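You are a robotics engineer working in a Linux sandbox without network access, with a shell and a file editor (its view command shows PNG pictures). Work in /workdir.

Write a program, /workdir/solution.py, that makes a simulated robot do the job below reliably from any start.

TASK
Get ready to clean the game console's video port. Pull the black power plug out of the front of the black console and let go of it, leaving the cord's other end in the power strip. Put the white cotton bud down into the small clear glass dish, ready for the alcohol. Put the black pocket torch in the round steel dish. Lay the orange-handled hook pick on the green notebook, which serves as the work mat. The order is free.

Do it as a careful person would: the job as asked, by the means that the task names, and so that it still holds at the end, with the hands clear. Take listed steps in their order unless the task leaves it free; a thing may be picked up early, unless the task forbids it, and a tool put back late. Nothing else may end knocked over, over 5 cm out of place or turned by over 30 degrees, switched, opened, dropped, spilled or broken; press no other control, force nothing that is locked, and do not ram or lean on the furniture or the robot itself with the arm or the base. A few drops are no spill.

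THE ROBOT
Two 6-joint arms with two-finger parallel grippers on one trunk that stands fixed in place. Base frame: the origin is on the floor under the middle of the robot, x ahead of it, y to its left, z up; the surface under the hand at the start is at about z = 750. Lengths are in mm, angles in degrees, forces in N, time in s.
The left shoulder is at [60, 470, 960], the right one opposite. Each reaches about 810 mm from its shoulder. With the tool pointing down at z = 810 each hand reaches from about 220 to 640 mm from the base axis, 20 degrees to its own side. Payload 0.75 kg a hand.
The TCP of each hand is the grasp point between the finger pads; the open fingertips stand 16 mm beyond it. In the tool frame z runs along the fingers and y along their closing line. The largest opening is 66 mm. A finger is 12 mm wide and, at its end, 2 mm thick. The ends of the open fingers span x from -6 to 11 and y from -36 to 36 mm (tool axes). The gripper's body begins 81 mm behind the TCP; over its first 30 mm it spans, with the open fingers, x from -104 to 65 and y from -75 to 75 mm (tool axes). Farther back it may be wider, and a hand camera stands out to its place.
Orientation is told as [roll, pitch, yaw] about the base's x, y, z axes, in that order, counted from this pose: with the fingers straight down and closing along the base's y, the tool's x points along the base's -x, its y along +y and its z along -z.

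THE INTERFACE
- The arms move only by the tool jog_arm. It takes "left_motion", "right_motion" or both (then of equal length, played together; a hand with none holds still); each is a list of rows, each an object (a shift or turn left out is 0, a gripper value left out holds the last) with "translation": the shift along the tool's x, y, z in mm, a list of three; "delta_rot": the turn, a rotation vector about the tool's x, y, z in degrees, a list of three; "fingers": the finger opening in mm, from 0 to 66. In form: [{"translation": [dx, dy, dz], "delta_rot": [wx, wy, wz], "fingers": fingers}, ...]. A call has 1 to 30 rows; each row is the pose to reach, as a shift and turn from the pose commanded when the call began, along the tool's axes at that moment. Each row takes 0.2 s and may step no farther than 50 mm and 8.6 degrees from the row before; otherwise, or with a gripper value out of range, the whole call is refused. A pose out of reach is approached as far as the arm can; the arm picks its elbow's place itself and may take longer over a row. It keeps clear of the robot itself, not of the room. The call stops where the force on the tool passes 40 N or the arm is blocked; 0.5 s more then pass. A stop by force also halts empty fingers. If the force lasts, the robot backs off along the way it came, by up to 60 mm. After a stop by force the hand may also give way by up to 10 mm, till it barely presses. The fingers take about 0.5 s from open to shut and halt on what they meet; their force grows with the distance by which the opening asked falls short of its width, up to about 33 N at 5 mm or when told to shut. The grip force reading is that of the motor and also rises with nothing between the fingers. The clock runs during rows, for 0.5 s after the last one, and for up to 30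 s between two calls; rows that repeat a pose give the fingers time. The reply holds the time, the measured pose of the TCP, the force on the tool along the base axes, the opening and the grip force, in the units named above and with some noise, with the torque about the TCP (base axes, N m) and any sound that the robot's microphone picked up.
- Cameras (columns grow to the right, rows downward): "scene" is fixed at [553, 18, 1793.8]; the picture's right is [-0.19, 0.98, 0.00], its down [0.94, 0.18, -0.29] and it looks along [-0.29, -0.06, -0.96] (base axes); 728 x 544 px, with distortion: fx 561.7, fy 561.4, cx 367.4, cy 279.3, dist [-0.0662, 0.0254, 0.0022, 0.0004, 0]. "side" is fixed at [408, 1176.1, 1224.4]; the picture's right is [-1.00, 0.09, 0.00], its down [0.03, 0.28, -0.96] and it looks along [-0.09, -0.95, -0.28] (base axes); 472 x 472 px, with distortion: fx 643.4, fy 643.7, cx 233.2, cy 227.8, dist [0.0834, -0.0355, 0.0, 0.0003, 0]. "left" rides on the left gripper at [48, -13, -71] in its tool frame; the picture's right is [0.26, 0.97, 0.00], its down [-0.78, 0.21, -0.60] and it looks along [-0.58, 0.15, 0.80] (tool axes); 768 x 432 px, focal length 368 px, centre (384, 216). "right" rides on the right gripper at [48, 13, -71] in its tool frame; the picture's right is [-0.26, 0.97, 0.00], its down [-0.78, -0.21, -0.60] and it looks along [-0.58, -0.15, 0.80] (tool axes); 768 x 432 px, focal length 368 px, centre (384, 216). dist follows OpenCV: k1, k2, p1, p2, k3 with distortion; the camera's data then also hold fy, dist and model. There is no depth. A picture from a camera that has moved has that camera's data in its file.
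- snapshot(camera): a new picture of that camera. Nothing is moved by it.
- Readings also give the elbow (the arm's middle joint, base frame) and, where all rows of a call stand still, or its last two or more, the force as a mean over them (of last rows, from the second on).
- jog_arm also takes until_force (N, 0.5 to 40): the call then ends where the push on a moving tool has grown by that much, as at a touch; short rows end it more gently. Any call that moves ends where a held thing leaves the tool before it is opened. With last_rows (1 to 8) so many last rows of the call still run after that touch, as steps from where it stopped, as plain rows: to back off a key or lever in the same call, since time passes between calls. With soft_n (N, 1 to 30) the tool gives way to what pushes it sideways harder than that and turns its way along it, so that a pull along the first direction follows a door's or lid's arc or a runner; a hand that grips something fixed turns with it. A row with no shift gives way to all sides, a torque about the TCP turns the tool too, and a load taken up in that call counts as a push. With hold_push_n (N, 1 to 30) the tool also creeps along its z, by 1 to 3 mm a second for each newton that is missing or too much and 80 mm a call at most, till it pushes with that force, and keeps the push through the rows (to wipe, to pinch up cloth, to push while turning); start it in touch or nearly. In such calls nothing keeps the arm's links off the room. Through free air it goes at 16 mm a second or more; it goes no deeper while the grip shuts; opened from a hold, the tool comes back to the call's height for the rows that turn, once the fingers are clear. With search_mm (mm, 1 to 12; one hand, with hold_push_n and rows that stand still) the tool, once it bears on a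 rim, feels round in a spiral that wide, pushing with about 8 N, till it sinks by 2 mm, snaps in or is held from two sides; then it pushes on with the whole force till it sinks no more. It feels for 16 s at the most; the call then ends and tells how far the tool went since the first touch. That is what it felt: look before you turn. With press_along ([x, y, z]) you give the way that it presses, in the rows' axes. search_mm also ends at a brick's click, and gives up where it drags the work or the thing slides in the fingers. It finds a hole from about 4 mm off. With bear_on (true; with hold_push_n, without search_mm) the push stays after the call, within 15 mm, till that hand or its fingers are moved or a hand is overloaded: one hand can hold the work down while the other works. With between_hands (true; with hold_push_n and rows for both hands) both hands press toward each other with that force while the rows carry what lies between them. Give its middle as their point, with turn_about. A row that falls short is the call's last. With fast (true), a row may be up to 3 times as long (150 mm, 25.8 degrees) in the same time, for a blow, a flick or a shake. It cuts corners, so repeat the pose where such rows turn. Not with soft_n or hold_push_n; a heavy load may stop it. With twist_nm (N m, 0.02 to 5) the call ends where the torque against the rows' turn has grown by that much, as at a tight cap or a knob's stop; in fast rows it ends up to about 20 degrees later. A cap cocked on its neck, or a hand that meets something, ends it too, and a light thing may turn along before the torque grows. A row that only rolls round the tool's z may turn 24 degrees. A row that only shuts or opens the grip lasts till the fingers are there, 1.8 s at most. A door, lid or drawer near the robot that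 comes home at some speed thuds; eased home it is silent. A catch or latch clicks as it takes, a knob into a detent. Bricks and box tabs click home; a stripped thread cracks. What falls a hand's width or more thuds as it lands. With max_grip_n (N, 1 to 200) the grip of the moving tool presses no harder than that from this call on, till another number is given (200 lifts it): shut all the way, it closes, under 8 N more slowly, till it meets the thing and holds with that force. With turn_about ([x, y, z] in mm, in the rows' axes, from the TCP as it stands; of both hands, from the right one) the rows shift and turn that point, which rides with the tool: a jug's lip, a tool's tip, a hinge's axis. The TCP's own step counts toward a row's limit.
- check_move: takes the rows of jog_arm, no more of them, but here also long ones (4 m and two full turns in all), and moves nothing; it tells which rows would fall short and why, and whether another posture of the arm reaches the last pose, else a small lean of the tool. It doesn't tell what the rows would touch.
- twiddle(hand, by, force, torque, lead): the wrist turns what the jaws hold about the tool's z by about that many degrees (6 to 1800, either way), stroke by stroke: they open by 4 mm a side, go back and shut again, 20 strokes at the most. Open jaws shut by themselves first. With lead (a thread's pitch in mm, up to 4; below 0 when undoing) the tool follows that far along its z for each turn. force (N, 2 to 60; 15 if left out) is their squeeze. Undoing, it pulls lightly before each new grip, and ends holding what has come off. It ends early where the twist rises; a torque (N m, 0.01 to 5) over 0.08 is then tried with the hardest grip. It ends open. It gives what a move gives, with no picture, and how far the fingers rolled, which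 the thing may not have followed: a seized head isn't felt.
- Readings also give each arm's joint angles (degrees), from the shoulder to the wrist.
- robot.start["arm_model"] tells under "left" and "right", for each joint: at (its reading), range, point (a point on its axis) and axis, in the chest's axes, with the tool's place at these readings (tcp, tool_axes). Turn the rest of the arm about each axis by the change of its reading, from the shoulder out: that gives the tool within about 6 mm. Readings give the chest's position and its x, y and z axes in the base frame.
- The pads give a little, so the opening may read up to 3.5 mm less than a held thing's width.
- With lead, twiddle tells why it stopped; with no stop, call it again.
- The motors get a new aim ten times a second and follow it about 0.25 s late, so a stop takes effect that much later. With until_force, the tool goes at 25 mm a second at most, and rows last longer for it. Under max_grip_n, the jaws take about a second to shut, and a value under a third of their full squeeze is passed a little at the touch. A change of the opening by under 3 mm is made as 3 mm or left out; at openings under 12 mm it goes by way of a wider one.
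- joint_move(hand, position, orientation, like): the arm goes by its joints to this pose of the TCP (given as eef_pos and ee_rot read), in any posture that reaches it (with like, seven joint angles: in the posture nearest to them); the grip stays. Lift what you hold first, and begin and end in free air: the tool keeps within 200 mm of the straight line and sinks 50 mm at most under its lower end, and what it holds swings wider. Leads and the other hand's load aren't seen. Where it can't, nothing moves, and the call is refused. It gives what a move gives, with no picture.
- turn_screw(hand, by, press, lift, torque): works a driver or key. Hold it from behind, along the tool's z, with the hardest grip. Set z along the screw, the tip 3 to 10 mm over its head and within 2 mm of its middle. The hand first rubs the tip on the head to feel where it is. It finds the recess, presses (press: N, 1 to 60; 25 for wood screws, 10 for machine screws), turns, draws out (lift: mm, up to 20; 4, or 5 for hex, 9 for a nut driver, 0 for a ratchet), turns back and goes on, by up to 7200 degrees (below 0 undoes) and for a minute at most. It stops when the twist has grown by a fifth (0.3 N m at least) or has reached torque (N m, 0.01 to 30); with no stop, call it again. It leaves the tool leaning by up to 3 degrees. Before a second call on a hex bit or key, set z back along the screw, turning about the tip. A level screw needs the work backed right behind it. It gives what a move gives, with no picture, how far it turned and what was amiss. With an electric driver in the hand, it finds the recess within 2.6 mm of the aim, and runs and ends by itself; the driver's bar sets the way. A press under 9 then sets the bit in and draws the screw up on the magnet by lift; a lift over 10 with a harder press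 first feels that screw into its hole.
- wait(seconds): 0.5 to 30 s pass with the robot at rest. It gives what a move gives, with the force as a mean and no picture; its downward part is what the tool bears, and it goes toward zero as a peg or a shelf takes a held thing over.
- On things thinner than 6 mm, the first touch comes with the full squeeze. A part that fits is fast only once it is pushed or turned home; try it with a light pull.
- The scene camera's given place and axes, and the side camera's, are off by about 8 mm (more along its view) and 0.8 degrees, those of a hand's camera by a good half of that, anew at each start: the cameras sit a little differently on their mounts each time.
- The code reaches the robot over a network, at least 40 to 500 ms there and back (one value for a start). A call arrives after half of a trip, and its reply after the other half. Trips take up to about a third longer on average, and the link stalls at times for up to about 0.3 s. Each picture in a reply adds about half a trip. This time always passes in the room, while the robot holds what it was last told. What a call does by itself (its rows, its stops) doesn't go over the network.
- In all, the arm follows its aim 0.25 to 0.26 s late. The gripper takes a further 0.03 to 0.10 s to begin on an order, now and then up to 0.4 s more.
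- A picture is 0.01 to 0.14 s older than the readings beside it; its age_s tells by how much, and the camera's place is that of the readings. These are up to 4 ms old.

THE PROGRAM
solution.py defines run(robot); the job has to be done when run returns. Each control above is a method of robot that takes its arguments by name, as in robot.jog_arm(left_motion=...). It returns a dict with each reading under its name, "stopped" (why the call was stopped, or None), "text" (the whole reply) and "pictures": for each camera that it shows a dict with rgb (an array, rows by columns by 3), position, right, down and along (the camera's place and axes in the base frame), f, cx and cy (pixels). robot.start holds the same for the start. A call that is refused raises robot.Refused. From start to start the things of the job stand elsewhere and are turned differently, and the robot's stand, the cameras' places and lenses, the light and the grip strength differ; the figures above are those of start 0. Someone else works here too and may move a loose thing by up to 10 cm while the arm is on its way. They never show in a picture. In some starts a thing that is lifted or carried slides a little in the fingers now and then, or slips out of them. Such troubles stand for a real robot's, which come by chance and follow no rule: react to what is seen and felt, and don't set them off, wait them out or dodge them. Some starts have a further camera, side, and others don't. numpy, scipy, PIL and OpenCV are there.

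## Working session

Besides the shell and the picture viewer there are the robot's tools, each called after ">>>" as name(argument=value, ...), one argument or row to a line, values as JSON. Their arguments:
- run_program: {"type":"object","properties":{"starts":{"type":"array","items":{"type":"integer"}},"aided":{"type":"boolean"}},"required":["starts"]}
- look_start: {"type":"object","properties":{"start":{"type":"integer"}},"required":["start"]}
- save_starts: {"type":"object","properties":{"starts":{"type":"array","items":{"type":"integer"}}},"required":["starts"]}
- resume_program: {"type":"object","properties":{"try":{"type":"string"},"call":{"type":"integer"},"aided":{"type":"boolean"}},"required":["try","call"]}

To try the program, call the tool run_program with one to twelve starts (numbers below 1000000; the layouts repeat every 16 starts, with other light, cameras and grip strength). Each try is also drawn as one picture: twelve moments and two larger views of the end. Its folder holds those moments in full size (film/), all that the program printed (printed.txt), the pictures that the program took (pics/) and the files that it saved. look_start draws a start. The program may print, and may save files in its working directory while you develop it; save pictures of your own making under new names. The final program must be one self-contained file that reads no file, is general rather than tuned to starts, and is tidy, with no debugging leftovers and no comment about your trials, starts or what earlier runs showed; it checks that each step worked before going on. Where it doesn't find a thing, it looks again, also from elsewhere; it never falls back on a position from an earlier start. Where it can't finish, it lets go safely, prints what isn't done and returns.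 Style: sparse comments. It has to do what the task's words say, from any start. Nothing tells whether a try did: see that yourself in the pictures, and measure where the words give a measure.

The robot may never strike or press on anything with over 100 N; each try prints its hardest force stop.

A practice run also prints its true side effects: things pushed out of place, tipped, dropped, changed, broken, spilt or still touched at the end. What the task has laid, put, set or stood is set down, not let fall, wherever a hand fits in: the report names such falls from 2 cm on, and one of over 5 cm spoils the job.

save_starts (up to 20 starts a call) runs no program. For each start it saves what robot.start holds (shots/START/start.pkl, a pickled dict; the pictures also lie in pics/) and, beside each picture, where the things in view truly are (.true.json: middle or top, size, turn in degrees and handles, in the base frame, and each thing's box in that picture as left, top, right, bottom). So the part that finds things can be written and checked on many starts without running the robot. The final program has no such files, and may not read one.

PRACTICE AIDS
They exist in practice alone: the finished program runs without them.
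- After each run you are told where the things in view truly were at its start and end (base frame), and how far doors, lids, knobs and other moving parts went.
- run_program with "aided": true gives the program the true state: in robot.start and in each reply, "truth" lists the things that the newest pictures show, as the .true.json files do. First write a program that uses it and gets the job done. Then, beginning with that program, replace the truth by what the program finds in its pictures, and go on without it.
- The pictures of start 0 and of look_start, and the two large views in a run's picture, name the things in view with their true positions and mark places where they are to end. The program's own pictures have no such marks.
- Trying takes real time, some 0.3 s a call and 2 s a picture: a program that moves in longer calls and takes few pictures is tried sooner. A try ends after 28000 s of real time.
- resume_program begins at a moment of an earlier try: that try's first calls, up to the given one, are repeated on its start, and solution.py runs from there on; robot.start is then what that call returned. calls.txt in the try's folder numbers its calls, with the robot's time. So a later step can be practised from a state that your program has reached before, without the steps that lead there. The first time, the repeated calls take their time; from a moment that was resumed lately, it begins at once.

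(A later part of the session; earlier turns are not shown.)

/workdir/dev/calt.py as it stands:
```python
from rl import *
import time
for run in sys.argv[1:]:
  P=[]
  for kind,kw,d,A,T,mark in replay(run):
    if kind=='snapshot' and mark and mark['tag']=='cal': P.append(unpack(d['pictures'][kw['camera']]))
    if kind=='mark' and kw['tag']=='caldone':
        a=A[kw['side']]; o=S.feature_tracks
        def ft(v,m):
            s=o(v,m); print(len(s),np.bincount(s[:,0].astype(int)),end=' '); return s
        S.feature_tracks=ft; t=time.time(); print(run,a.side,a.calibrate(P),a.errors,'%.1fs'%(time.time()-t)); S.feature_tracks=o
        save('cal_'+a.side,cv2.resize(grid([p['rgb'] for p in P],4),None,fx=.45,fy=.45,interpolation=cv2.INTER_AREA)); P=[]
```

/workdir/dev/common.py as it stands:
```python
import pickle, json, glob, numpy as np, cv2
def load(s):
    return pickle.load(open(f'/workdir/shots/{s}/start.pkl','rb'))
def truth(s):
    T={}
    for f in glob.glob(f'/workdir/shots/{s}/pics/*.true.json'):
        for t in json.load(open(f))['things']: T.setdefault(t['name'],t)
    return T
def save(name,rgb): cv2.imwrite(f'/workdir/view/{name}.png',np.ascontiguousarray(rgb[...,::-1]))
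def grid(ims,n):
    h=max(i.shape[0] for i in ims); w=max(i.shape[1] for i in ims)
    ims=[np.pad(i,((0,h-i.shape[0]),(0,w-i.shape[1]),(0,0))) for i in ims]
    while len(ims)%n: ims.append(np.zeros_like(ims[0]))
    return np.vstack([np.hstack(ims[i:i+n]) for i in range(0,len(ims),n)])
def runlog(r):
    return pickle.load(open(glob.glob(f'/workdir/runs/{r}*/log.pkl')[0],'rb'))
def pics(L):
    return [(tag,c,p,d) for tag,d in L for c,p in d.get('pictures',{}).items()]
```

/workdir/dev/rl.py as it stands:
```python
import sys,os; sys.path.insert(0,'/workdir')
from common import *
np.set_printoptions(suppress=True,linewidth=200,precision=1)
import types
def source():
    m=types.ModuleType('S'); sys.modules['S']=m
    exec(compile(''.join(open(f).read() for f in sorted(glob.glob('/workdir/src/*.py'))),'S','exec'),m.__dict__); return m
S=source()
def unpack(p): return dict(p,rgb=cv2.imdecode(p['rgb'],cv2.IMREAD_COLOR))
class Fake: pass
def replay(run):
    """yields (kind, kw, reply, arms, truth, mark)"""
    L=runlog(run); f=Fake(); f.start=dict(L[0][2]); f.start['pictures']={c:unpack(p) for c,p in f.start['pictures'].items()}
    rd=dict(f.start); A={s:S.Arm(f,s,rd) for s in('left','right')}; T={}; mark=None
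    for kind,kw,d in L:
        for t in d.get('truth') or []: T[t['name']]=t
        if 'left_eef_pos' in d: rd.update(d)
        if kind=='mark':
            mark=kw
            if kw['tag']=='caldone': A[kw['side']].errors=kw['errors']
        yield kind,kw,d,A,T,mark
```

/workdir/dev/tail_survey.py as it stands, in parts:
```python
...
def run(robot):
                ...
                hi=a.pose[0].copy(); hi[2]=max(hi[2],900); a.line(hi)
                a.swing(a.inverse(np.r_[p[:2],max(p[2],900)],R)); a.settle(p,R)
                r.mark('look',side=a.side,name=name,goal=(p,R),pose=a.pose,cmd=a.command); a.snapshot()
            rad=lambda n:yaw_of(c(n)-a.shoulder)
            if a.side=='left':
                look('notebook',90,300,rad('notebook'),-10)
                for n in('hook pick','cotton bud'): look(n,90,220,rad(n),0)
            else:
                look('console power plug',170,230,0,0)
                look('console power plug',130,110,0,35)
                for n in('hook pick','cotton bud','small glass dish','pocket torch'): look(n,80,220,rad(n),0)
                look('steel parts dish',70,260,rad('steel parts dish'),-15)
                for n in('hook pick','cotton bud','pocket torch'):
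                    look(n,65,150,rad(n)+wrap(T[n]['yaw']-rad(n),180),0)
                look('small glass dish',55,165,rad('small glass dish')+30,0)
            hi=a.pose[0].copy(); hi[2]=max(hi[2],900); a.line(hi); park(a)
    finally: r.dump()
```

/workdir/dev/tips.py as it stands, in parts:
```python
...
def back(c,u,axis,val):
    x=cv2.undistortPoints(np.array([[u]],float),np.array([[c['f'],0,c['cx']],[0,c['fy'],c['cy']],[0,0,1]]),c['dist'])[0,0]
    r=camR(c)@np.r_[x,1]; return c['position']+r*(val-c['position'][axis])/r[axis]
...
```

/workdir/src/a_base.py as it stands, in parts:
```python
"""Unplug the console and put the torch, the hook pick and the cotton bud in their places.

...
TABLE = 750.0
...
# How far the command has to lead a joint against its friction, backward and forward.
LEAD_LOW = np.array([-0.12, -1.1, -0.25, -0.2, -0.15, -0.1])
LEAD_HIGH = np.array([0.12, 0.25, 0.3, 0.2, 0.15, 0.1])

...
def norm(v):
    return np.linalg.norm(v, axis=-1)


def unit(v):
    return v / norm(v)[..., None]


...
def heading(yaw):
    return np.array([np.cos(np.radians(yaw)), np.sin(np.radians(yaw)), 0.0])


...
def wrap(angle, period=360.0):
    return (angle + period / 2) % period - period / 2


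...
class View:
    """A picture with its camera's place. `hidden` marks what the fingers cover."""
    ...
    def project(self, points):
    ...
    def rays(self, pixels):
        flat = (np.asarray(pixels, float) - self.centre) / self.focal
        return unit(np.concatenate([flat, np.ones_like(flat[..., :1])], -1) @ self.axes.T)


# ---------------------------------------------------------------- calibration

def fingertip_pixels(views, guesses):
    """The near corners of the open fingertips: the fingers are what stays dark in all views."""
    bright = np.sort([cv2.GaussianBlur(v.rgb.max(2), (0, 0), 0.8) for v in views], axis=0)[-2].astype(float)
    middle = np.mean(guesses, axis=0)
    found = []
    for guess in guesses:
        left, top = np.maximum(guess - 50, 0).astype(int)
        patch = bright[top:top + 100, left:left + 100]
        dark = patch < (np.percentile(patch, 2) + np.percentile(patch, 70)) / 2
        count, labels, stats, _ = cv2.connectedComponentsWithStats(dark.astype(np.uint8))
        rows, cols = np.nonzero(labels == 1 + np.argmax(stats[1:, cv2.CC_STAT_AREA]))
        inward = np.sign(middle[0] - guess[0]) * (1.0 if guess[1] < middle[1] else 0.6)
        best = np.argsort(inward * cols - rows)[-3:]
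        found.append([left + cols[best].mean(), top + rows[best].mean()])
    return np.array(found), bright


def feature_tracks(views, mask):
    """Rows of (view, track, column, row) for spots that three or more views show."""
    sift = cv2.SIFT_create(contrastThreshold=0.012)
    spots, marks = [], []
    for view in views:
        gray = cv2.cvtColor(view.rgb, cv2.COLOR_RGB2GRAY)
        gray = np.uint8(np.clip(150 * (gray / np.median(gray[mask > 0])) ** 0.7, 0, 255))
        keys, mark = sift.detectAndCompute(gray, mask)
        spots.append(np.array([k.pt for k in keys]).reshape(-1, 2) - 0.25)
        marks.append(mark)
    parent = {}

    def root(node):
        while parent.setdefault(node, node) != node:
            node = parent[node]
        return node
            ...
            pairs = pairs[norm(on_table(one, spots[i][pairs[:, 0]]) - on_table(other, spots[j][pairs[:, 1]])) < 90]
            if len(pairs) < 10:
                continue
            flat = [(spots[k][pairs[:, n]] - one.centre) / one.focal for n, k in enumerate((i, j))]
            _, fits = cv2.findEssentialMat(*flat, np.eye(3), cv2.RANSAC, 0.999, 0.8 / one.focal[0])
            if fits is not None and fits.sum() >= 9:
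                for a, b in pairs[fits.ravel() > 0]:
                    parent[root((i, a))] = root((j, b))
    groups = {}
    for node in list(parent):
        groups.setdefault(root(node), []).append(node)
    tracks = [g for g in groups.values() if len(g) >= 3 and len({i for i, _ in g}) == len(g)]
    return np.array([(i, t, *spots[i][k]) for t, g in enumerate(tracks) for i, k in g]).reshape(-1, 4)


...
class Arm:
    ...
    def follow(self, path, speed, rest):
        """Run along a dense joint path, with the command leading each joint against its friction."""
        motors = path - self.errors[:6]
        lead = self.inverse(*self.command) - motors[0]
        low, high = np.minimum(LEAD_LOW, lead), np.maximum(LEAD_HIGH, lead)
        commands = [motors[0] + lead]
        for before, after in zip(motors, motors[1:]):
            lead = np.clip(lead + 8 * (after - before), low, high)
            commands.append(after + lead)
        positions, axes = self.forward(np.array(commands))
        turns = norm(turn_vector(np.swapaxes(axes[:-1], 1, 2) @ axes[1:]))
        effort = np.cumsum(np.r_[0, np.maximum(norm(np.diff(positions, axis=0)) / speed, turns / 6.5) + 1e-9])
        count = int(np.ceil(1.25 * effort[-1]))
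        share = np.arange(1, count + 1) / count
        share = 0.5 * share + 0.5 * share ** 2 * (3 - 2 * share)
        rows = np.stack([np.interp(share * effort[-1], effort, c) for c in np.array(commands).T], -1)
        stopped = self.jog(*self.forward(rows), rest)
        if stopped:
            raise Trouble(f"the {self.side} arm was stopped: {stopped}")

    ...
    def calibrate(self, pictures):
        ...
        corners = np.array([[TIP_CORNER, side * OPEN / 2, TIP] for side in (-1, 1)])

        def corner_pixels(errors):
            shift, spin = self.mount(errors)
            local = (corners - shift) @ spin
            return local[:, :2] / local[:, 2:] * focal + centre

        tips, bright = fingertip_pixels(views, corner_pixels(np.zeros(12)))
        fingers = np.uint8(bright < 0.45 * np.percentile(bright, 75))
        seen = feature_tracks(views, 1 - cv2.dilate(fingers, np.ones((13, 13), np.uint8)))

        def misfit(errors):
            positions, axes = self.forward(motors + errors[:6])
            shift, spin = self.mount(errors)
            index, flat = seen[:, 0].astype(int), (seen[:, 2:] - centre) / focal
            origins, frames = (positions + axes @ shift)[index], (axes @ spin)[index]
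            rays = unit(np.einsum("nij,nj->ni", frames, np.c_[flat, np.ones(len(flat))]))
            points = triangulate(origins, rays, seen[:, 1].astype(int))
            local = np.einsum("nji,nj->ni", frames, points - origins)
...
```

View /workdir/view/a.png

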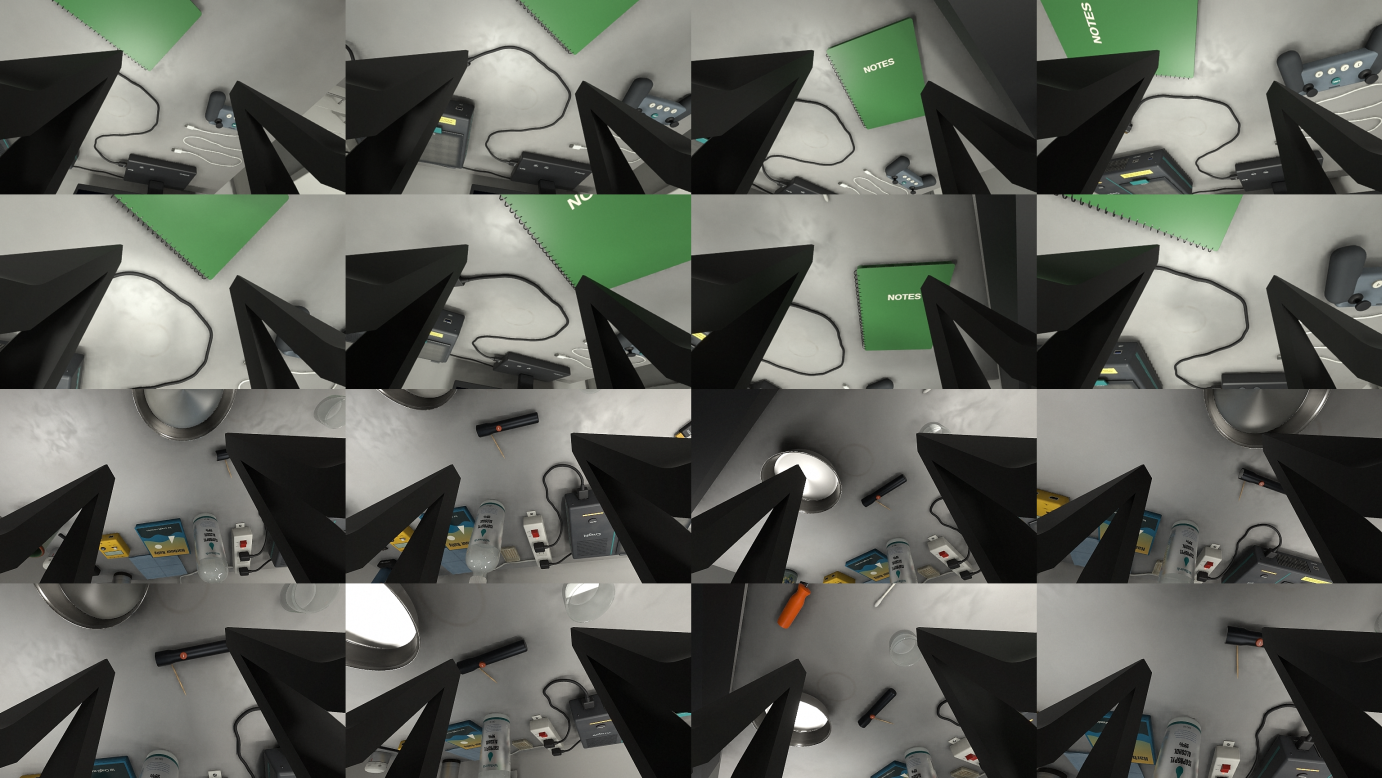

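```bash
cd /workdir/src; python3 - <<'E'
s=open('a_base.py').read()
s=s.replace('''        return unit(np.concatenate([flat, np.ones_like(flat[..., :1])], -1) @ self.axes.T)

''','''        return unit(np.concatenate([flat, np.ones_like(flat[..., :1])], -1) @ self.axes.T)


class Chart:
    """A view warped onto the level plane at height z; rows run along x and columns along y."""

    def __init__(self, view, z, low, high, step):
        self.low, self.z, self.step = np.array(low[:2], float), z, step
        xs, ys = (np.arange(a, b, step) for a, b in zip(self.low, high[:2]))
        points = np.stack([*np.meshgrid(xs, ys, indexing="ij"), np.full((len(xs), len(ys)), z)], -1)
        pixels = np.clip(view.project(points), -50, 5000).astype(np.float32)
        rays = points - view.position
        distance = norm(rays)
        steep = -rays[..., 2] / distance
        self.rgb = cv2.remap(view.rgb, pixels, None, cv2.INTER_LINEAR, borderMode=cv2.BORDER_REPLICATE).astype(np.float32)
        self.gray = self.rgb.mean(2)
        self.valid = (cv2.remap(1 - view.hidden, pixels, None, cv2.INTER_NEAREST) > 0) & (steep > 0.25)

    def point(self, row, col):
        row, col = np.asarray(row, float), np.asarray(col, float)
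        return np.stack([self.low[0] + row * self.step, self.low[1] + col * self.step, np.full(row.shape, self.z)], -1)

''')
a=s.index('def feature_tracks'); b=s.index('    groups = {}')
s=s[:a]+'''def feature_tracks(views):
    """Rows of (view, track, column, row) for spots that several views show."""
    sift = cv2.SIFT_create(contrastThreshold=0.012)
    places, spots, marks = [], [], []
    for view in views:
        chart = Chart(view, TABLE + 20, (180, view.position[1] - 450), (880, view.position[1] + 450), 0.9)
        gray = np.uint8(np.clip(150 * (chart.gray / np.median(chart.gray[chart.valid])) ** 0.7, 0, 255))
        keys = sift.detect(gray, cv2.erode(np.uint8(chart.valid), np.ones((7, 7), np.uint8)))
        keys = [cv2.KeyPoint(*k.pt, k.size, 0, k.response, k.octave) for k in {k.pt: k for k in keys}.values() if k.size < 16]
        keys, mark = sift.compute(gray, keys)
        places.append(chart.point(*(np.array([k.pt for k in keys]).reshape(-1, 2) - 0.25).T[::-1]))
        spots.append(view.project(places[-1]))
        marks.append(mark)
    parent = {}

    def root(node):
        while parent.setdefault(node, node) != node:
            node = parent[node]
        return node

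    for i, view in enumerate(views):
        for j in range(i):
            if min(len(spots[i]), len(spots[j])) < 10:
                continue
            near = np.uint8(norm(places[i][:, None] - places[j]) < 70)
            best = cv2.BFMatcher().knnMatch(marks[i], marks[j], k=2, mask=near)
            pairs = np.array([(m[0].queryIdx, m[0].trainIdx) for m in best
                              if len(m) == 2 and m[0].distance < min(0.7 * m[1].distance, 250)], int).reshape(-1, 2)
            if len(pairs) < 12:
                continue
            flat = [(spots[k][pairs[:, n]] - view.centre) / view.focal for n, k in enumerate((i, j))]
            _, fits = cv2.findEssentialMat(*flat, np.eye(3), cv2.RANSAC, 0.999, 0.8 / view.focal[0])
            if fits is not None and fits.sum() >= 10:
                for a, b in pairs[fits.ravel() > 0]:
                    parent[root((i, a))] = root((j, b))
'''+s[b:]
s=s.replace("if len(g) >= 3 and len({i for i, _ in g}) == len(g)]","if len({i for i, _ in g}) == len(g)]")
s=s.replace('''        fingers = np.uint8(bright < 0.45 * np.percentile(bright, 75))
        seen = feature_tracks(views, 1 - cv2.dilate(fingers, np.ones((13, 13), np.uint8)))
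''','''        for view in views:
            view.hidden = cv2.dilate(np.uint8(bright < 0.4 * np.percentile(bright, 75)), np.ones((9, 9), np.uint8))
        seen = feature_tracks(views)
''')
s=s.replace('''LEAD_LOW = np.array([-0.12, -1.1, -0.25, -0.2, -0.15, -0.1])
LEAD_HIGH = np.array([0.12, 0.25, 0.3, 0.2, 0.15, 0.1])''','''LEAD_LOW = np.array([-0.15, -1.5, -0.45, -0.2, -0.2, -0.15])
LEAD_HIGH = np.array([0.15, 0.05, 0.25, 0.2, 0.1, 0.15])''')
s=s.replace("lead + 8 * (after","lead + 5 * (after")
open('a_base.py','w').write(s)
E
cd ../dev; sed -i 's/def ft(v,m):/def ft(v):/; s/s=o(v,m)/s=o(v)/' calt.py; python3 calt.py 004
```

```text
465 [85 62 98 91  7 46 36 40] 004 left True [ 0.1  0.6  0.1 -0.2 -2.8 -0.5 -3.7 -3.6  3.3  0.1  0.3 -0.8] 3.4s
1058 [183 158 203 132  25 169  79 109] 004 right True [ 0.9  0.  -0.1 -1.9 -0.8 -0.8 -7.3  3.5  3.   0.1  0.2  0.6] 3.8s
```

```bash
cd /workdir/dev; cat > zoom.py <<'E'
from rl import *
ims=[]
def st(ch):
    m=np.median(ch.gray); return np.uint8(np.clip((ch.rgb/m-1)*400+128,0,255))
for name,z in(('small glass dish',770),('cotton bud',752)):
  for s in range(16):
    v=S.View(load(s)['pictures']['scene']); t=[x for x in json.load(open(f'/workdir/shots/{s}/pics/000_scene.true.json'))['things'] if x['name']==name]
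    if not t: ims.append(np.zeros((180,180,3),np.uint8)); continue
    c=np.array(truth(s)[name]['centre']); b=np.array(t[0]['box'],float); v.centre+= (b[:2]+b[2:])/2-v.project(c)
    ims.append(st(S.Chart(v,z,c-54,c+54,0.6)))
for kind,kw,d,A,T,mark in replay('004'):
    if kind=='snapshot' and mark and mark['tag']=='look' and mark['name'] in('small glass dish','cotton bud') and mark['side']=='right':
        v=A[kw['camera']].view(unpack(d['pictures'][kw['camera']])); c=np.array(T['small glass dish']['centre'])
        for z in(784,753): ims.append(st(S.Chart(v,z,c-45,c+45,0.5)))
save('a',grid(ims,8))
E
python3 zoom.py
```

```text
(no output)
```

View /workdir/view/a.png

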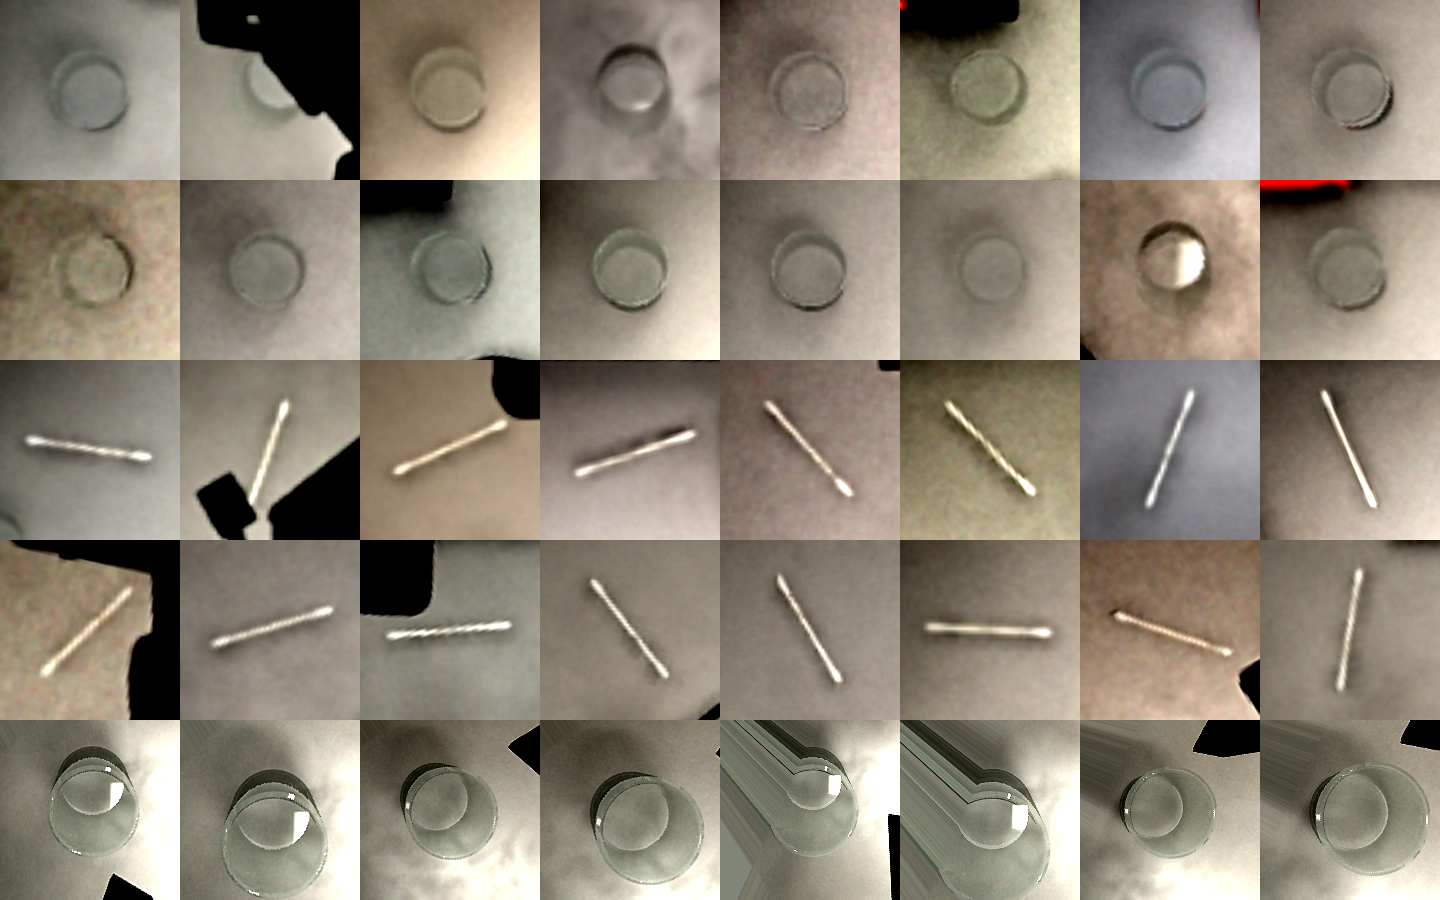

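```bash
cd /workdir/dev; cat > zoom2.py <<'E'
from rl import *
ims=[]
def show(v,z,c,h,step,gain=1):
    c=np.array(c,float); ch=S.Chart(v,z,c-h,c+h,step); im=np.uint8(np.clip(255*(ch.rgb*gain/255)**0.7,0,255))
    for k in range(-20,21):
        p=int((h+k*10)/step); L=14 if k%5==0 else 6
        if 0<=p<im.shape[0]: im[p,:L]=(255,0,255); im[:L,p]=(255,0,255)
    p=int(h/step); cv2.drawMarker(im,(p,p),(255,0,255),cv2.MARKER_CROSS,11); ims.append(im)
V=[]
for kind,kw,d,A,T,mark in replay('004'):
    if kind=='snapshot' and kw['camera']=='scene': sc=S.View(unpack(d['pictures']['scene']))
    if kind=='snapshot' and mark and mark['tag']=='look' and mark['side']=='right': V.append((mark['name'],A[kw['camera']].view(unpack(d['pictures'][kw['camera']]))))
g=lambda n,k=0:[v for m,v in V if m==n][k]
show(g('console power plug'),806,(640,-60),100,0.4)
show(g('console power plug'),786,(607,-98),50,0.2,1.5)
show(sc,806,(690,0),200,0.8)
show(g('hook pick',0),758.5,(233,-80),100,0.4)
show(g('steel parts dish'),792,(298,-316),100,0.4)
show(g('pocket torch',1),761,(431,-220),75,0.3)
save('a',grid(ims,3))
E
python3 zoom2.py
```

```text
(no output)
```

View /workdir/view/a.png

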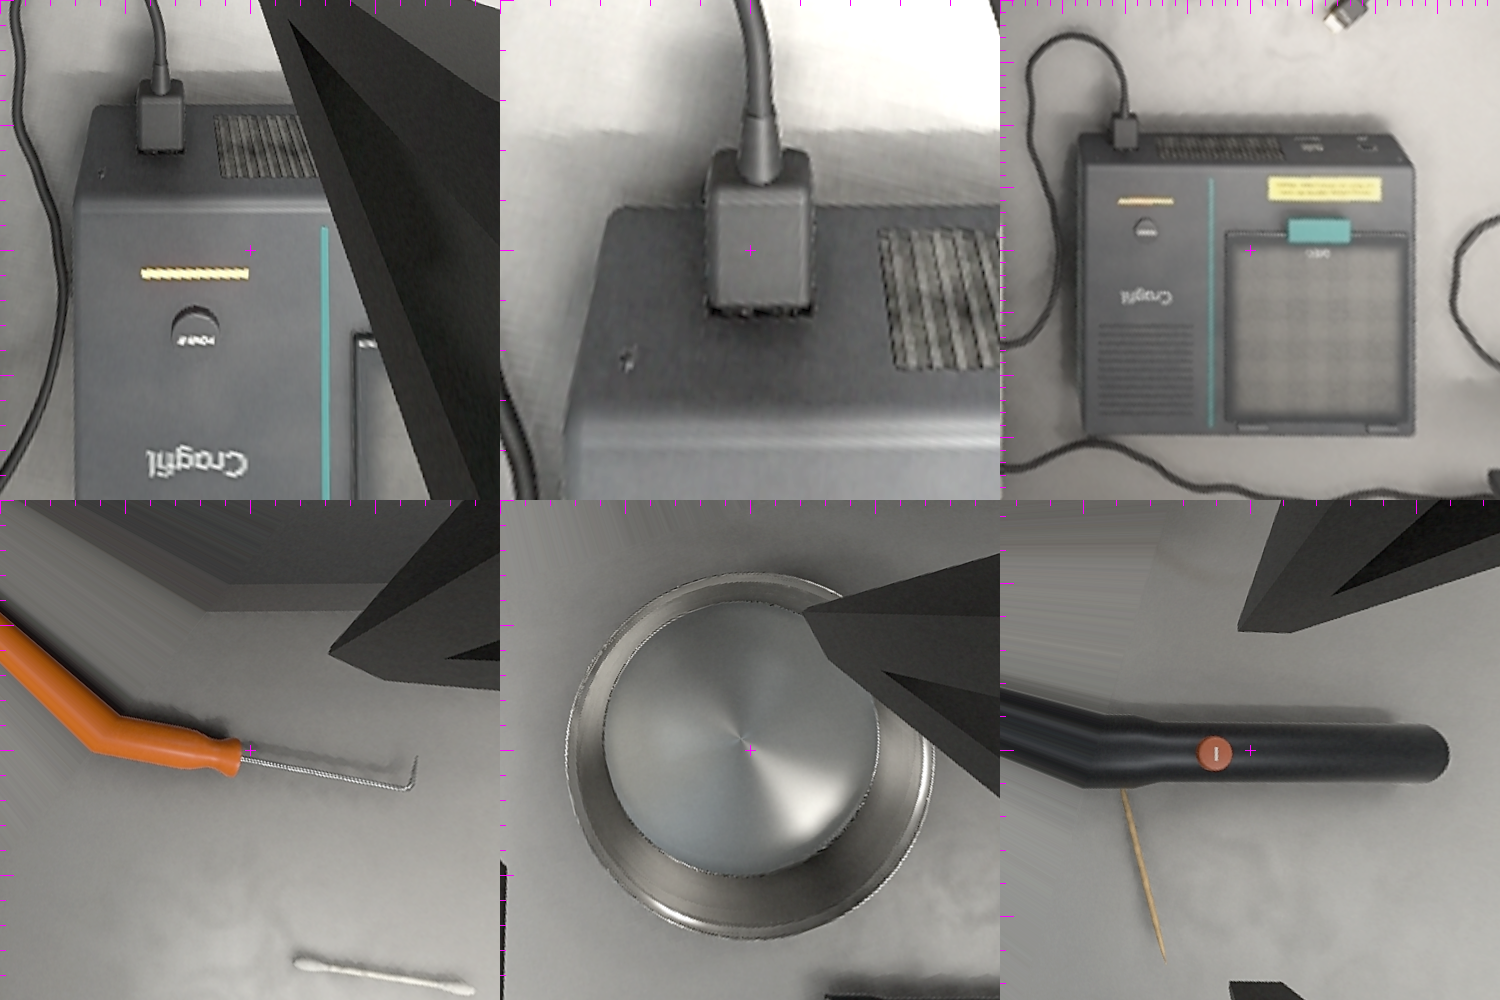

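```bash
cd /workdir/src; cat > b_see.py <<'E'


# ---------------------------------------------------------------- finding things

@dataclass
class Spot:
    """Where a thing was seen. `whole` tells that nothing hid a part of it."""
    position: np.ndarray
    yaw: float = 0.0
    score: float = 0.0
    whole: bool = True


def ramp(value, low, high):
    return np.clip((value - low) / (high - low), 0, 1).astype(np.float32)


def blur(chart, image, mm):
    return cv2.GaussianBlur(image, (0, 0), max(mm / chart.step, 0.5))


def correlate(image, kernel):
    return cv2.filter2D(np.float32(image), -1, np.float32(kernel), borderType=cv2.BORDER_CONSTANT)


def offsets(chart, radius):
    line = np.arange(-int(radius / chart.step), int(radius / chart.step) + 1) * chart.step
    return np.meshgrid(line, line, indexing="ij")


def peaks(chart, score, least, apart):
    score, found = score.copy(), []
    while len(found) < 4 and score.max() >= least:
        row, col = np.unravel_index(score.argmax(), score.shape)
        found.append((row, col))
        cv2.circle(score, (int(col), int(row)), int(apart / chart.step), -9.0, -1)
    return found


def table_level(chart):
    """How bright the bare table is around each place."""
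    usual = np.percentile(chart.gray[chart.valid], 70)
    stride = max(1, int(6 / chart.step))
    small = np.uint8(np.where(chart.valid, chart.gray, usual)[::stride, ::stride])
    return np.maximum(cv2.resize(cv2.medianBlur(small, 17), chart.gray.shape[::-1]), 0.45 * usual).astype(np.float32)


def bright_lines(chart, mm):
    """By what share each place is brighter than what lies within `mm` of it, and that ground."""
    gray = blur(chart, chart.gray, 0.7)
    size = 2 * int(mm / chart.step) + 1
    ground = cv2.morphologyEx(gray, cv2.MORPH_OPEN, cv2.getStructuringElement(cv2.MORPH_ELLIPSE, (size, size)))
    return (gray - ground) / (ground + 15), ground


def orange(chart):
    red, green, blue = np.moveaxis(chart.rgb, 2, 0)
    return ramp((red - np.maximum(green, blue)) / (red + 12), 0.22, 0.36)


def find_bars(chart, evidence, length, width, least, margin=8.0):
    """Bars of this size filled with evidence and clear of it all round, the best first."""
    evidence = evidence * chart.valid
    inner = evidence + 0.35 * ~chart.valid
    x, y = offsets(chart, np.hypot(length, width) / 2 + 2 * margin)
    best, best_yaw = np.full(evidence.shape, -9, np.float32), np.zeros(evidence.shape)
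    for yaw in np.arange(0, 180, np.clip(90 * width / length, 4, 10)):
        c, s, _ = heading(yaw)
        along, across = np.abs(x * c + y * s) - length / 2, np.abs(y * c - x * s) - width / 2
        inside = (along <= 0) & (across <= 0)
        flanks = (along <= 0) & (across > 3) & (across <= 3 + margin)
        ends = (along > 3) & (along <= 3 + margin) & (across <= 0)
        score = correlate(inner, inside / inside.sum()) - correlate(evidence, flanks / flanks.sum() + 0.5 * ends / ends.sum())
        best_yaw[score > best] = yaw
        best = np.maximum(best, score)
    return [trim_bar(chart, evidence, Spot(chart.point(*at), best_yaw[at], float(best[at])), length, width)
            for at in peaks(chart, best, least, 0.6 * length)]


def bar_frame(chart, spot):
    apart = chart.point(*np.indices(chart.gray.shape)) - spot.position
    return apart @ heading(spot.yaw), apart @ heading(spot.yaw + 90)


def trim_bar(chart, evidence, spot, length, width):
    """Centre a bar on its evidence, if all of it is in view."""
    for _ in range(3):
        along, across = bar_frame(chart, spot)
        box = (np.abs(along) < length / 2 + 7) & (np.abs(across) < width / 2 + 3)
        core = box & (np.abs(along) < length / 2 + 3) & (np.abs(across) < max(0.35 * width, 2))
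        spot.whole = bool(chart.valid[core].mean() > 0.985)
        along, across, weight = along[box], across[box], evidence[box] ** 2
        if (weight > 0.25).sum() < 10 or width > length / 2:
            break
        slope, shift = np.polyfit(along, across, 1, w=np.sqrt(weight))
        middle = np.mean(np.percentile(along[weight > 0.25], [1.5, 98.5])) if spot.whole else 0.0
        spot.position = spot.position + middle * heading(spot.yaw) + (shift + slope * middle) * heading(spot.yaw + 90)
        spot.yaw += np.degrees(np.arctan(slope))
    return spot


def ring_score(chart, radius, width):
    """For each centre, how well edges run along a circle round it, and the share of it in view."""
    gray = np.log(blur(chart, chart.gray, 0.4 * width) + 10)
    down, right = np.gradient(gray)
    power = down ** 2 + right ** 2
    valid = cv2.erode(np.uint8(chart.valid), np.ones((5, 5), np.uint8))
    gain = valid / (power + 3 * np.median(power[chart.valid]) + 1e-7)
    x, y = offsets(chart, radius + 3 * width)
    ring = np.exp(-0.5 * ((np.hypot(x, y) - radius) / width) ** 2)
    ring, angle = ring / ring.sum(), 2 * np.arctan2(y, x)
    score = correlate((down ** 2 - right ** 2) * gain, ring * np.cos(angle)) + correlate(2 * down * right * gain, ring * np.sin(angle))
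    share = correlate(valid, ring)
    return score / np.maximum(share, 0.7), share


def find_torch(view, low, high, z):
    chart = Chart(view, z + 10, low, high, 1.5)
    if chart.valid.sum() < 200:
        return []
    button = orange(chart) * chart.valid
    dark = ramp(chart.gray / table_level(chart), 0.52, 0.36)
    spots = find_bars(chart, np.maximum(dark, button), 110, 18, 0.5)
    for spot in spots:
        along, across = bar_frame(chart, spot)
        area = button[(np.abs(along) < 55) & (np.abs(across) < 10)].sum() * chart.step ** 2
        spot.score += 0.2 * (15 < area < 160) - (area > 300)
    return sorted((s for s in spots if s.score > 0.55), key=lambda s: -s.score)


def find_pick(view, low, high, z):
    """The pick's handle; the yaw points along the shaft, where the handle has its neck."""
    chart = Chart(view, z + 8.5, low, high, 1.0)
    evidence = orange(chart)
    spots = find_bars(chart, evidence, 65, 15, 0.55)
    for spot in spots:
        along, across = bar_frame(chart, spot)
        ahead, behind = (evidence[(np.abs(along - at) < 7) & (np.abs(across) < 12)].sum() for at in (21, -21))
        spot.yaw += 180 * (ahead > behind)
    return spots


def find_bud(view, low, high, z):
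    chart = Chart(view, z + 2.5, low, high, 1.0)
    if chart.valid.sum() < 200:
        return []
    lines, ground = bright_lines(chart, 4)
    level = table_level(chart)
    tint = (chart.rgb[..., 0] - chart.rgb[..., 2]) / (chart.gray + 10)
    white = ramp(np.abs(blur(chart, tint, 0.7) - np.median(tint[chart.valid])), 0.25, 0.15)
    evidence = ramp(lines, 0.025, 0.085) * ramp(ground / level, 0.55, 0.7) * ramp(chart.gray / level, 0.93, 1.03) * white
    return find_bars(chart, evidence, 75, 2.8, 0.45, margin=6.0)


def find_notebook(view, low, high, z):
    chart = Chart(view, z + 13, low, high, 3.0)
    red, green, blue = np.moveaxis(chart.rgb, 2, 0)
    evidence = ramp((green - np.maximum(red, blue)) / (green + 12), 0.07, 0.15)
    evidence = cv2.morphologyEx(evidence, cv2.MORPH_CLOSE, np.ones((7, 7), np.uint8))
    return find_bars(chart, evidence, 210, 148, 0.5)


def find_steel_dish(view, low, high, z):
    rim, floor = (Chart(view, z + height, low, high, 1.0) for height in (41, 10))
    if min(rim.valid.sum(), floor.valid.sum()) < 200:
        return []
    score, share = ring_score(rim, 73.0, 1.6)
    score = score + 0.5 * ring_score(floor, 63.0, 2.0)[0]
    return [Spot(rim.point(*at), 0.0, float(score[at]), bool(share[at] > 0.6)) for at in peaks(rim, score, 0.45, 80)]


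def find_glass(view, low, high, z):
    """The glass shows as a rim circle over a floor circle, and tints the table a little green."""
    coarse = view.position[2] - z > 600
    step, width = (1.0, 1.6) if coarse else (0.6, 0.9)
    rim, floor = (Chart(view, z + height, low, high, step) for height in (33.5, 4))
    if min(rim.valid.sum(), floor.valid.sum()) < 200:
        return []
    score, share = ring_score(rim, 22.8, width)
    score = score + 0.7 * ring_score(floor, 19.5, 1.3 * width)[0]
    distance = np.hypot(*offsets(rim, 40))
    disc, around = distance < 20, (distance > 30) & (distance < 40)
    plain = ramp(rim.gray / table_level(rim), 0.55, 0.75) * ramp(np.ptp(rim.rgb, axis=2) / (rim.gray + 10), 0.45, 0.3)
    tint = np.log((rim.rgb[..., 1] + 10) / (rim.rgb[..., 0] + 10))
    weight = plain * rim.valid
    inside, outside = (correlate(tint * weight, k) / (correlate(weight, k) + 1) for k in (disc, around))
    score += 6 * np.clip(inside - outside, -0.02, 0.025) - correlate((1 - plain) * rim.valid, disc / disc.sum())
    return [Spot(rim.point(*at), 0.0, float(score[at]), bool(share[at] > 0.75)) for at in peaks(rim, score, 0.25, 30)]


def find_console(view, low, high, z):
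    """The console's light bar, with the teal stripe to its left; the yaw points from front to back."""
    chart = Chart(view, z + 56, low, high, 0.8)
    if chart.valid.sum() < 200:
        return []
    red, green, blue = np.moveaxis(chart.rgb, 2, 0)
    lines = bright_lines(chart, 4)[0]
    light = ramp(lines, 0.25, 0.6) * ramp((red - blue) / (red + 12), 0.08, 0.2)
    teal = ramp((np.minimum(green, blue) - red) / (green + 12), 0.1, 0.22) * chart.valid
    spots = []
    for spot in find_bars(chart, light, 43, 3.5, 0.45, margin=6.0):
        spot.yaw = wrap(spot.yaw + 90, 180)
        along, across = bar_frame(chart, spot)
        stripe = (teal > 0.5) & (along > -22) & (along < 180) & (np.abs(across - 52) < 6 + 0.06 * np.abs(along))
        if stripe.sum() > 60 and np.ptp(along[stripe]) > 50:
            spot.yaw += np.degrees(np.arctan(np.polyfit(along[stripe], across[stripe], 1)[0]))
            spots.append(spot)
    return spots


FINDERS = {"torch": find_torch, "pick": find_pick, "bud": find_bud, "notebook": find_notebook,
           "steel dish": find_steel_dish, "glass": find_glass, "console": find_console}
E
cd ../dev; cat >> rl.py <<'E'
NAMES={'torch':'pocket torch','pick':'hook pick','bud':'cotton bud','notebook':'notebook','steel dish':'steel parts dish','glass':'small glass dish','console':'console power plug'}
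def true_spot(n,T):
    t=T[NAMES[n]]; c=np.array(t['centre'],float); yaw=t['yaw']
    if n=='pick': c=c-35.5*S.heading(yaw)
    if n=='console': c=c+[43,14,0]; yaw=0
    if n=='notebook': yaw+=90
    return c,yaw
def report(n,spots,T,tol):
    c,yaw=true_spot(n,T); d=[np.linalg.norm((s.position-c)[:2]) for s in spots]
    good=[(s,k) for k,(s,e) in enumerate(zip(spots,d)) if e<tol]; bad=[s.score for s,e in zip(spots,d) if e>=tol]
    if not good: return None,max(bad+[0])
    s=good[0][0]; return (s.score,(s.position-c)[:2],0 if n in('glass','steel dish') else S.wrap(s.yaw-yaw,360 if n=='pick' else 180),s.whole),max(bad+[0])
E
cat > tsc.py <<'E'
from rl import *
import time
names=sys.argv[1].split(',') if len(sys.argv)>1 else list(NAMES)
starts=sorted(int(x) for x in os.listdir('/workdir/shots'))
for n in names:
    out=[];t0=time.time()
    for s in starts:
        v=S.View(load(s)['pictures']['scene']); T=truth(s)
        lo,hi=((180,-620),(680,460)) if n!='console' else ((500,-450),(900,250))
        g,b=report(n,S.FINDERS[n](v,lo,hi,750.),T,40)
        out.append('%d:%s/%.2f'%(s,'--' if g is None else '%.2f'%g[0]+('!' if abs(g[2])>8 else ''),b))
    print(n,'%.1fs'%((time.time()-t0)/len(starts)),' '.join(out))
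E
python3 tsc.py
cat > thand.py <<'E'
from rl import *
inv={v:k for k,v in NAMES.items()}
for kind,kw,d,A,T,mark in replay(sys.argv[1]):
    if kind=='snapshot' and mark and mark['tag']=='look':
        v=A[kw['camera']].view(unpack(d['pictures'][kw['camera']])); n=inv[mark['name']]; c=true_spot(n,T)[0]
        print(kw['camera'],n,report(n,S.FINDERS[n](v,c-170,c+170,750.),T,20))
E
python3 thand.py 004
```

```text
torch 0.4s 0:1.01/0.00 1:1.06/0.00 2:0.98/0.60 3:1.05/0.60 4:0.83/0.00 5:1.02/0.57 6:1.04/0.00 7:1.05/0.00 8:0.85/0.00 9:1.00/0.00 10:1.02/0.00 11:0.98/0.00 12:1.02/0.00 13:0.78/0.76 14:1.05/0.00 15:1.04/0.00
pick 0.9s 0:0.98/0.00 1:0.97/0.00 2:0.99/0.00 3:0.96/0.00 4:0.98/0.00 5:0.98/0.00 6:0.98/0.00 7:0.98/0.00 8:0.96/0.00 9:0.97/0.00 10:0.96/0.00 11:0.96/0.00 12:0.95/0.00 13:0.94/0.00 14:0.96/0.00 15:0.98/0.00
bud 2.2s 0:1.00/0.81 1:0.87/0.79 2:0.99/0.71 3:0.99/0.81 4:0.98/0.53 5:1.00/0.76 6:1.00/0.94 7:1.00/0.80 8:0.98/0.82 9:1.00/0.90 10:0.97/0.73 11:0.96/0.95 12:0.98/0.93 13:1.00/0.82 14:0.97/0.79 15:0.99/0.80
notebook 0.1s 0:0.77/0.00 1:0.58/0.00 2:0.90/0.00 3:0.84/0.00 4:0.89/0.00 5:0.71/0.00 6:0.78/0.00 7:0.96/0.00 8:0.73/0.00 9:0.66/0.00 10:0.70/0.00 11:--/0.00 12:0.84/0.00 13:0.66/0.00 14:0.87/0.00 15:0.77/0.00
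steel dish 0.2s 0:0.76/0.00 1:0.95/0.00 2:0.84/0.67 3:0.94/0.57 4:0.83/0.00 5:0.66/0.00 6:0.83/0.60 7:0.77/0.00 8:0.66/0.00 9:0.95/0.00 10:0.51/0.56 11:0.76/0.47 12:0.59/0.52 13:0.57/0.68 14:0.72/0.00 15:0.79/0.00
glass 0.4s 0:0.83/0.82 1:--/0.85 2:0.96/0.82 3:0.92/0.79 4:0.64/0.69 5:0.85/0.67 6:0.94/0.81 7:0.85/0.70 8:0.70/0.60 9:0.84/0.90 10:0.80/0.73 11:1.01/0.87 12:1.00/0.68 13:--/0.82 14:0.84/0.59 15:0.84/0.81
console 1.0s 0:0.92/0.00 1:0.87/0.00 2:--/0.00 3:0.88/0.00 4:--/0.00 5:0.89/0.00 6:0.86/0.00 7:0.95/0.00 8:0.92/0.00 9:--/0.00 10:0.93/0.00 11:--/0.00 12:0.95/0.00 13:--/0.00 14:0.92/0.00 15:--/0.00
left notebook ((0.7797055244445801, array([7., 4.]), np.float64(5.0), False), 0)
left pick ((0.9733510613441467, array([10.9, -1.8]), np.float64(0.9375083868529543), True), 0)
left bud ((0.9410461783409119, array([ 8.3, -0.8]), np.float64(-0.4969080534182808), True), 0)
right console ((0.8788800239562988, array([-0.6,  1.6]), np.float64(0.31057784254807075), True), 0)
right console (None, 0)
right pick ((0.8821436762809753, array([ 4.5, -0.9]), np.float64(2.131764715484451), False), 0)
right bud ((0.8465102910995483, array([1.1, 0.6]), np.float64(0.15330647740881886), True), 0)
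right glass ((0.9848729968070984, array([ 1. , -0.8]), 0, True), 0.3813244700431824)
right torch ((np.float64(1.0781943917274475), array([0.7, 1. ]), np.float64(0.21988301069683303), False), 0)
right steel dish ((0.8618384003639221, array([2., 2.]), 0, True), 0)
right pick ((0.7468764185905457, array([ 4.1, -1. ]), np.float64(1.5767312249944325), False), 0)
right bud ((0.7424769401550293, array([1.2, 2.5]), np.float64(0.06695620213338316), True), 0)
right torch ((np.float64(1.0755690455436706), array([0.6, 5.5]), np.float64(0.6559253585475062), False), 0)
right glass ((0.9519710540771484, array([ 1. , -0.8]), 0, True), 0.32700756192207336)
```

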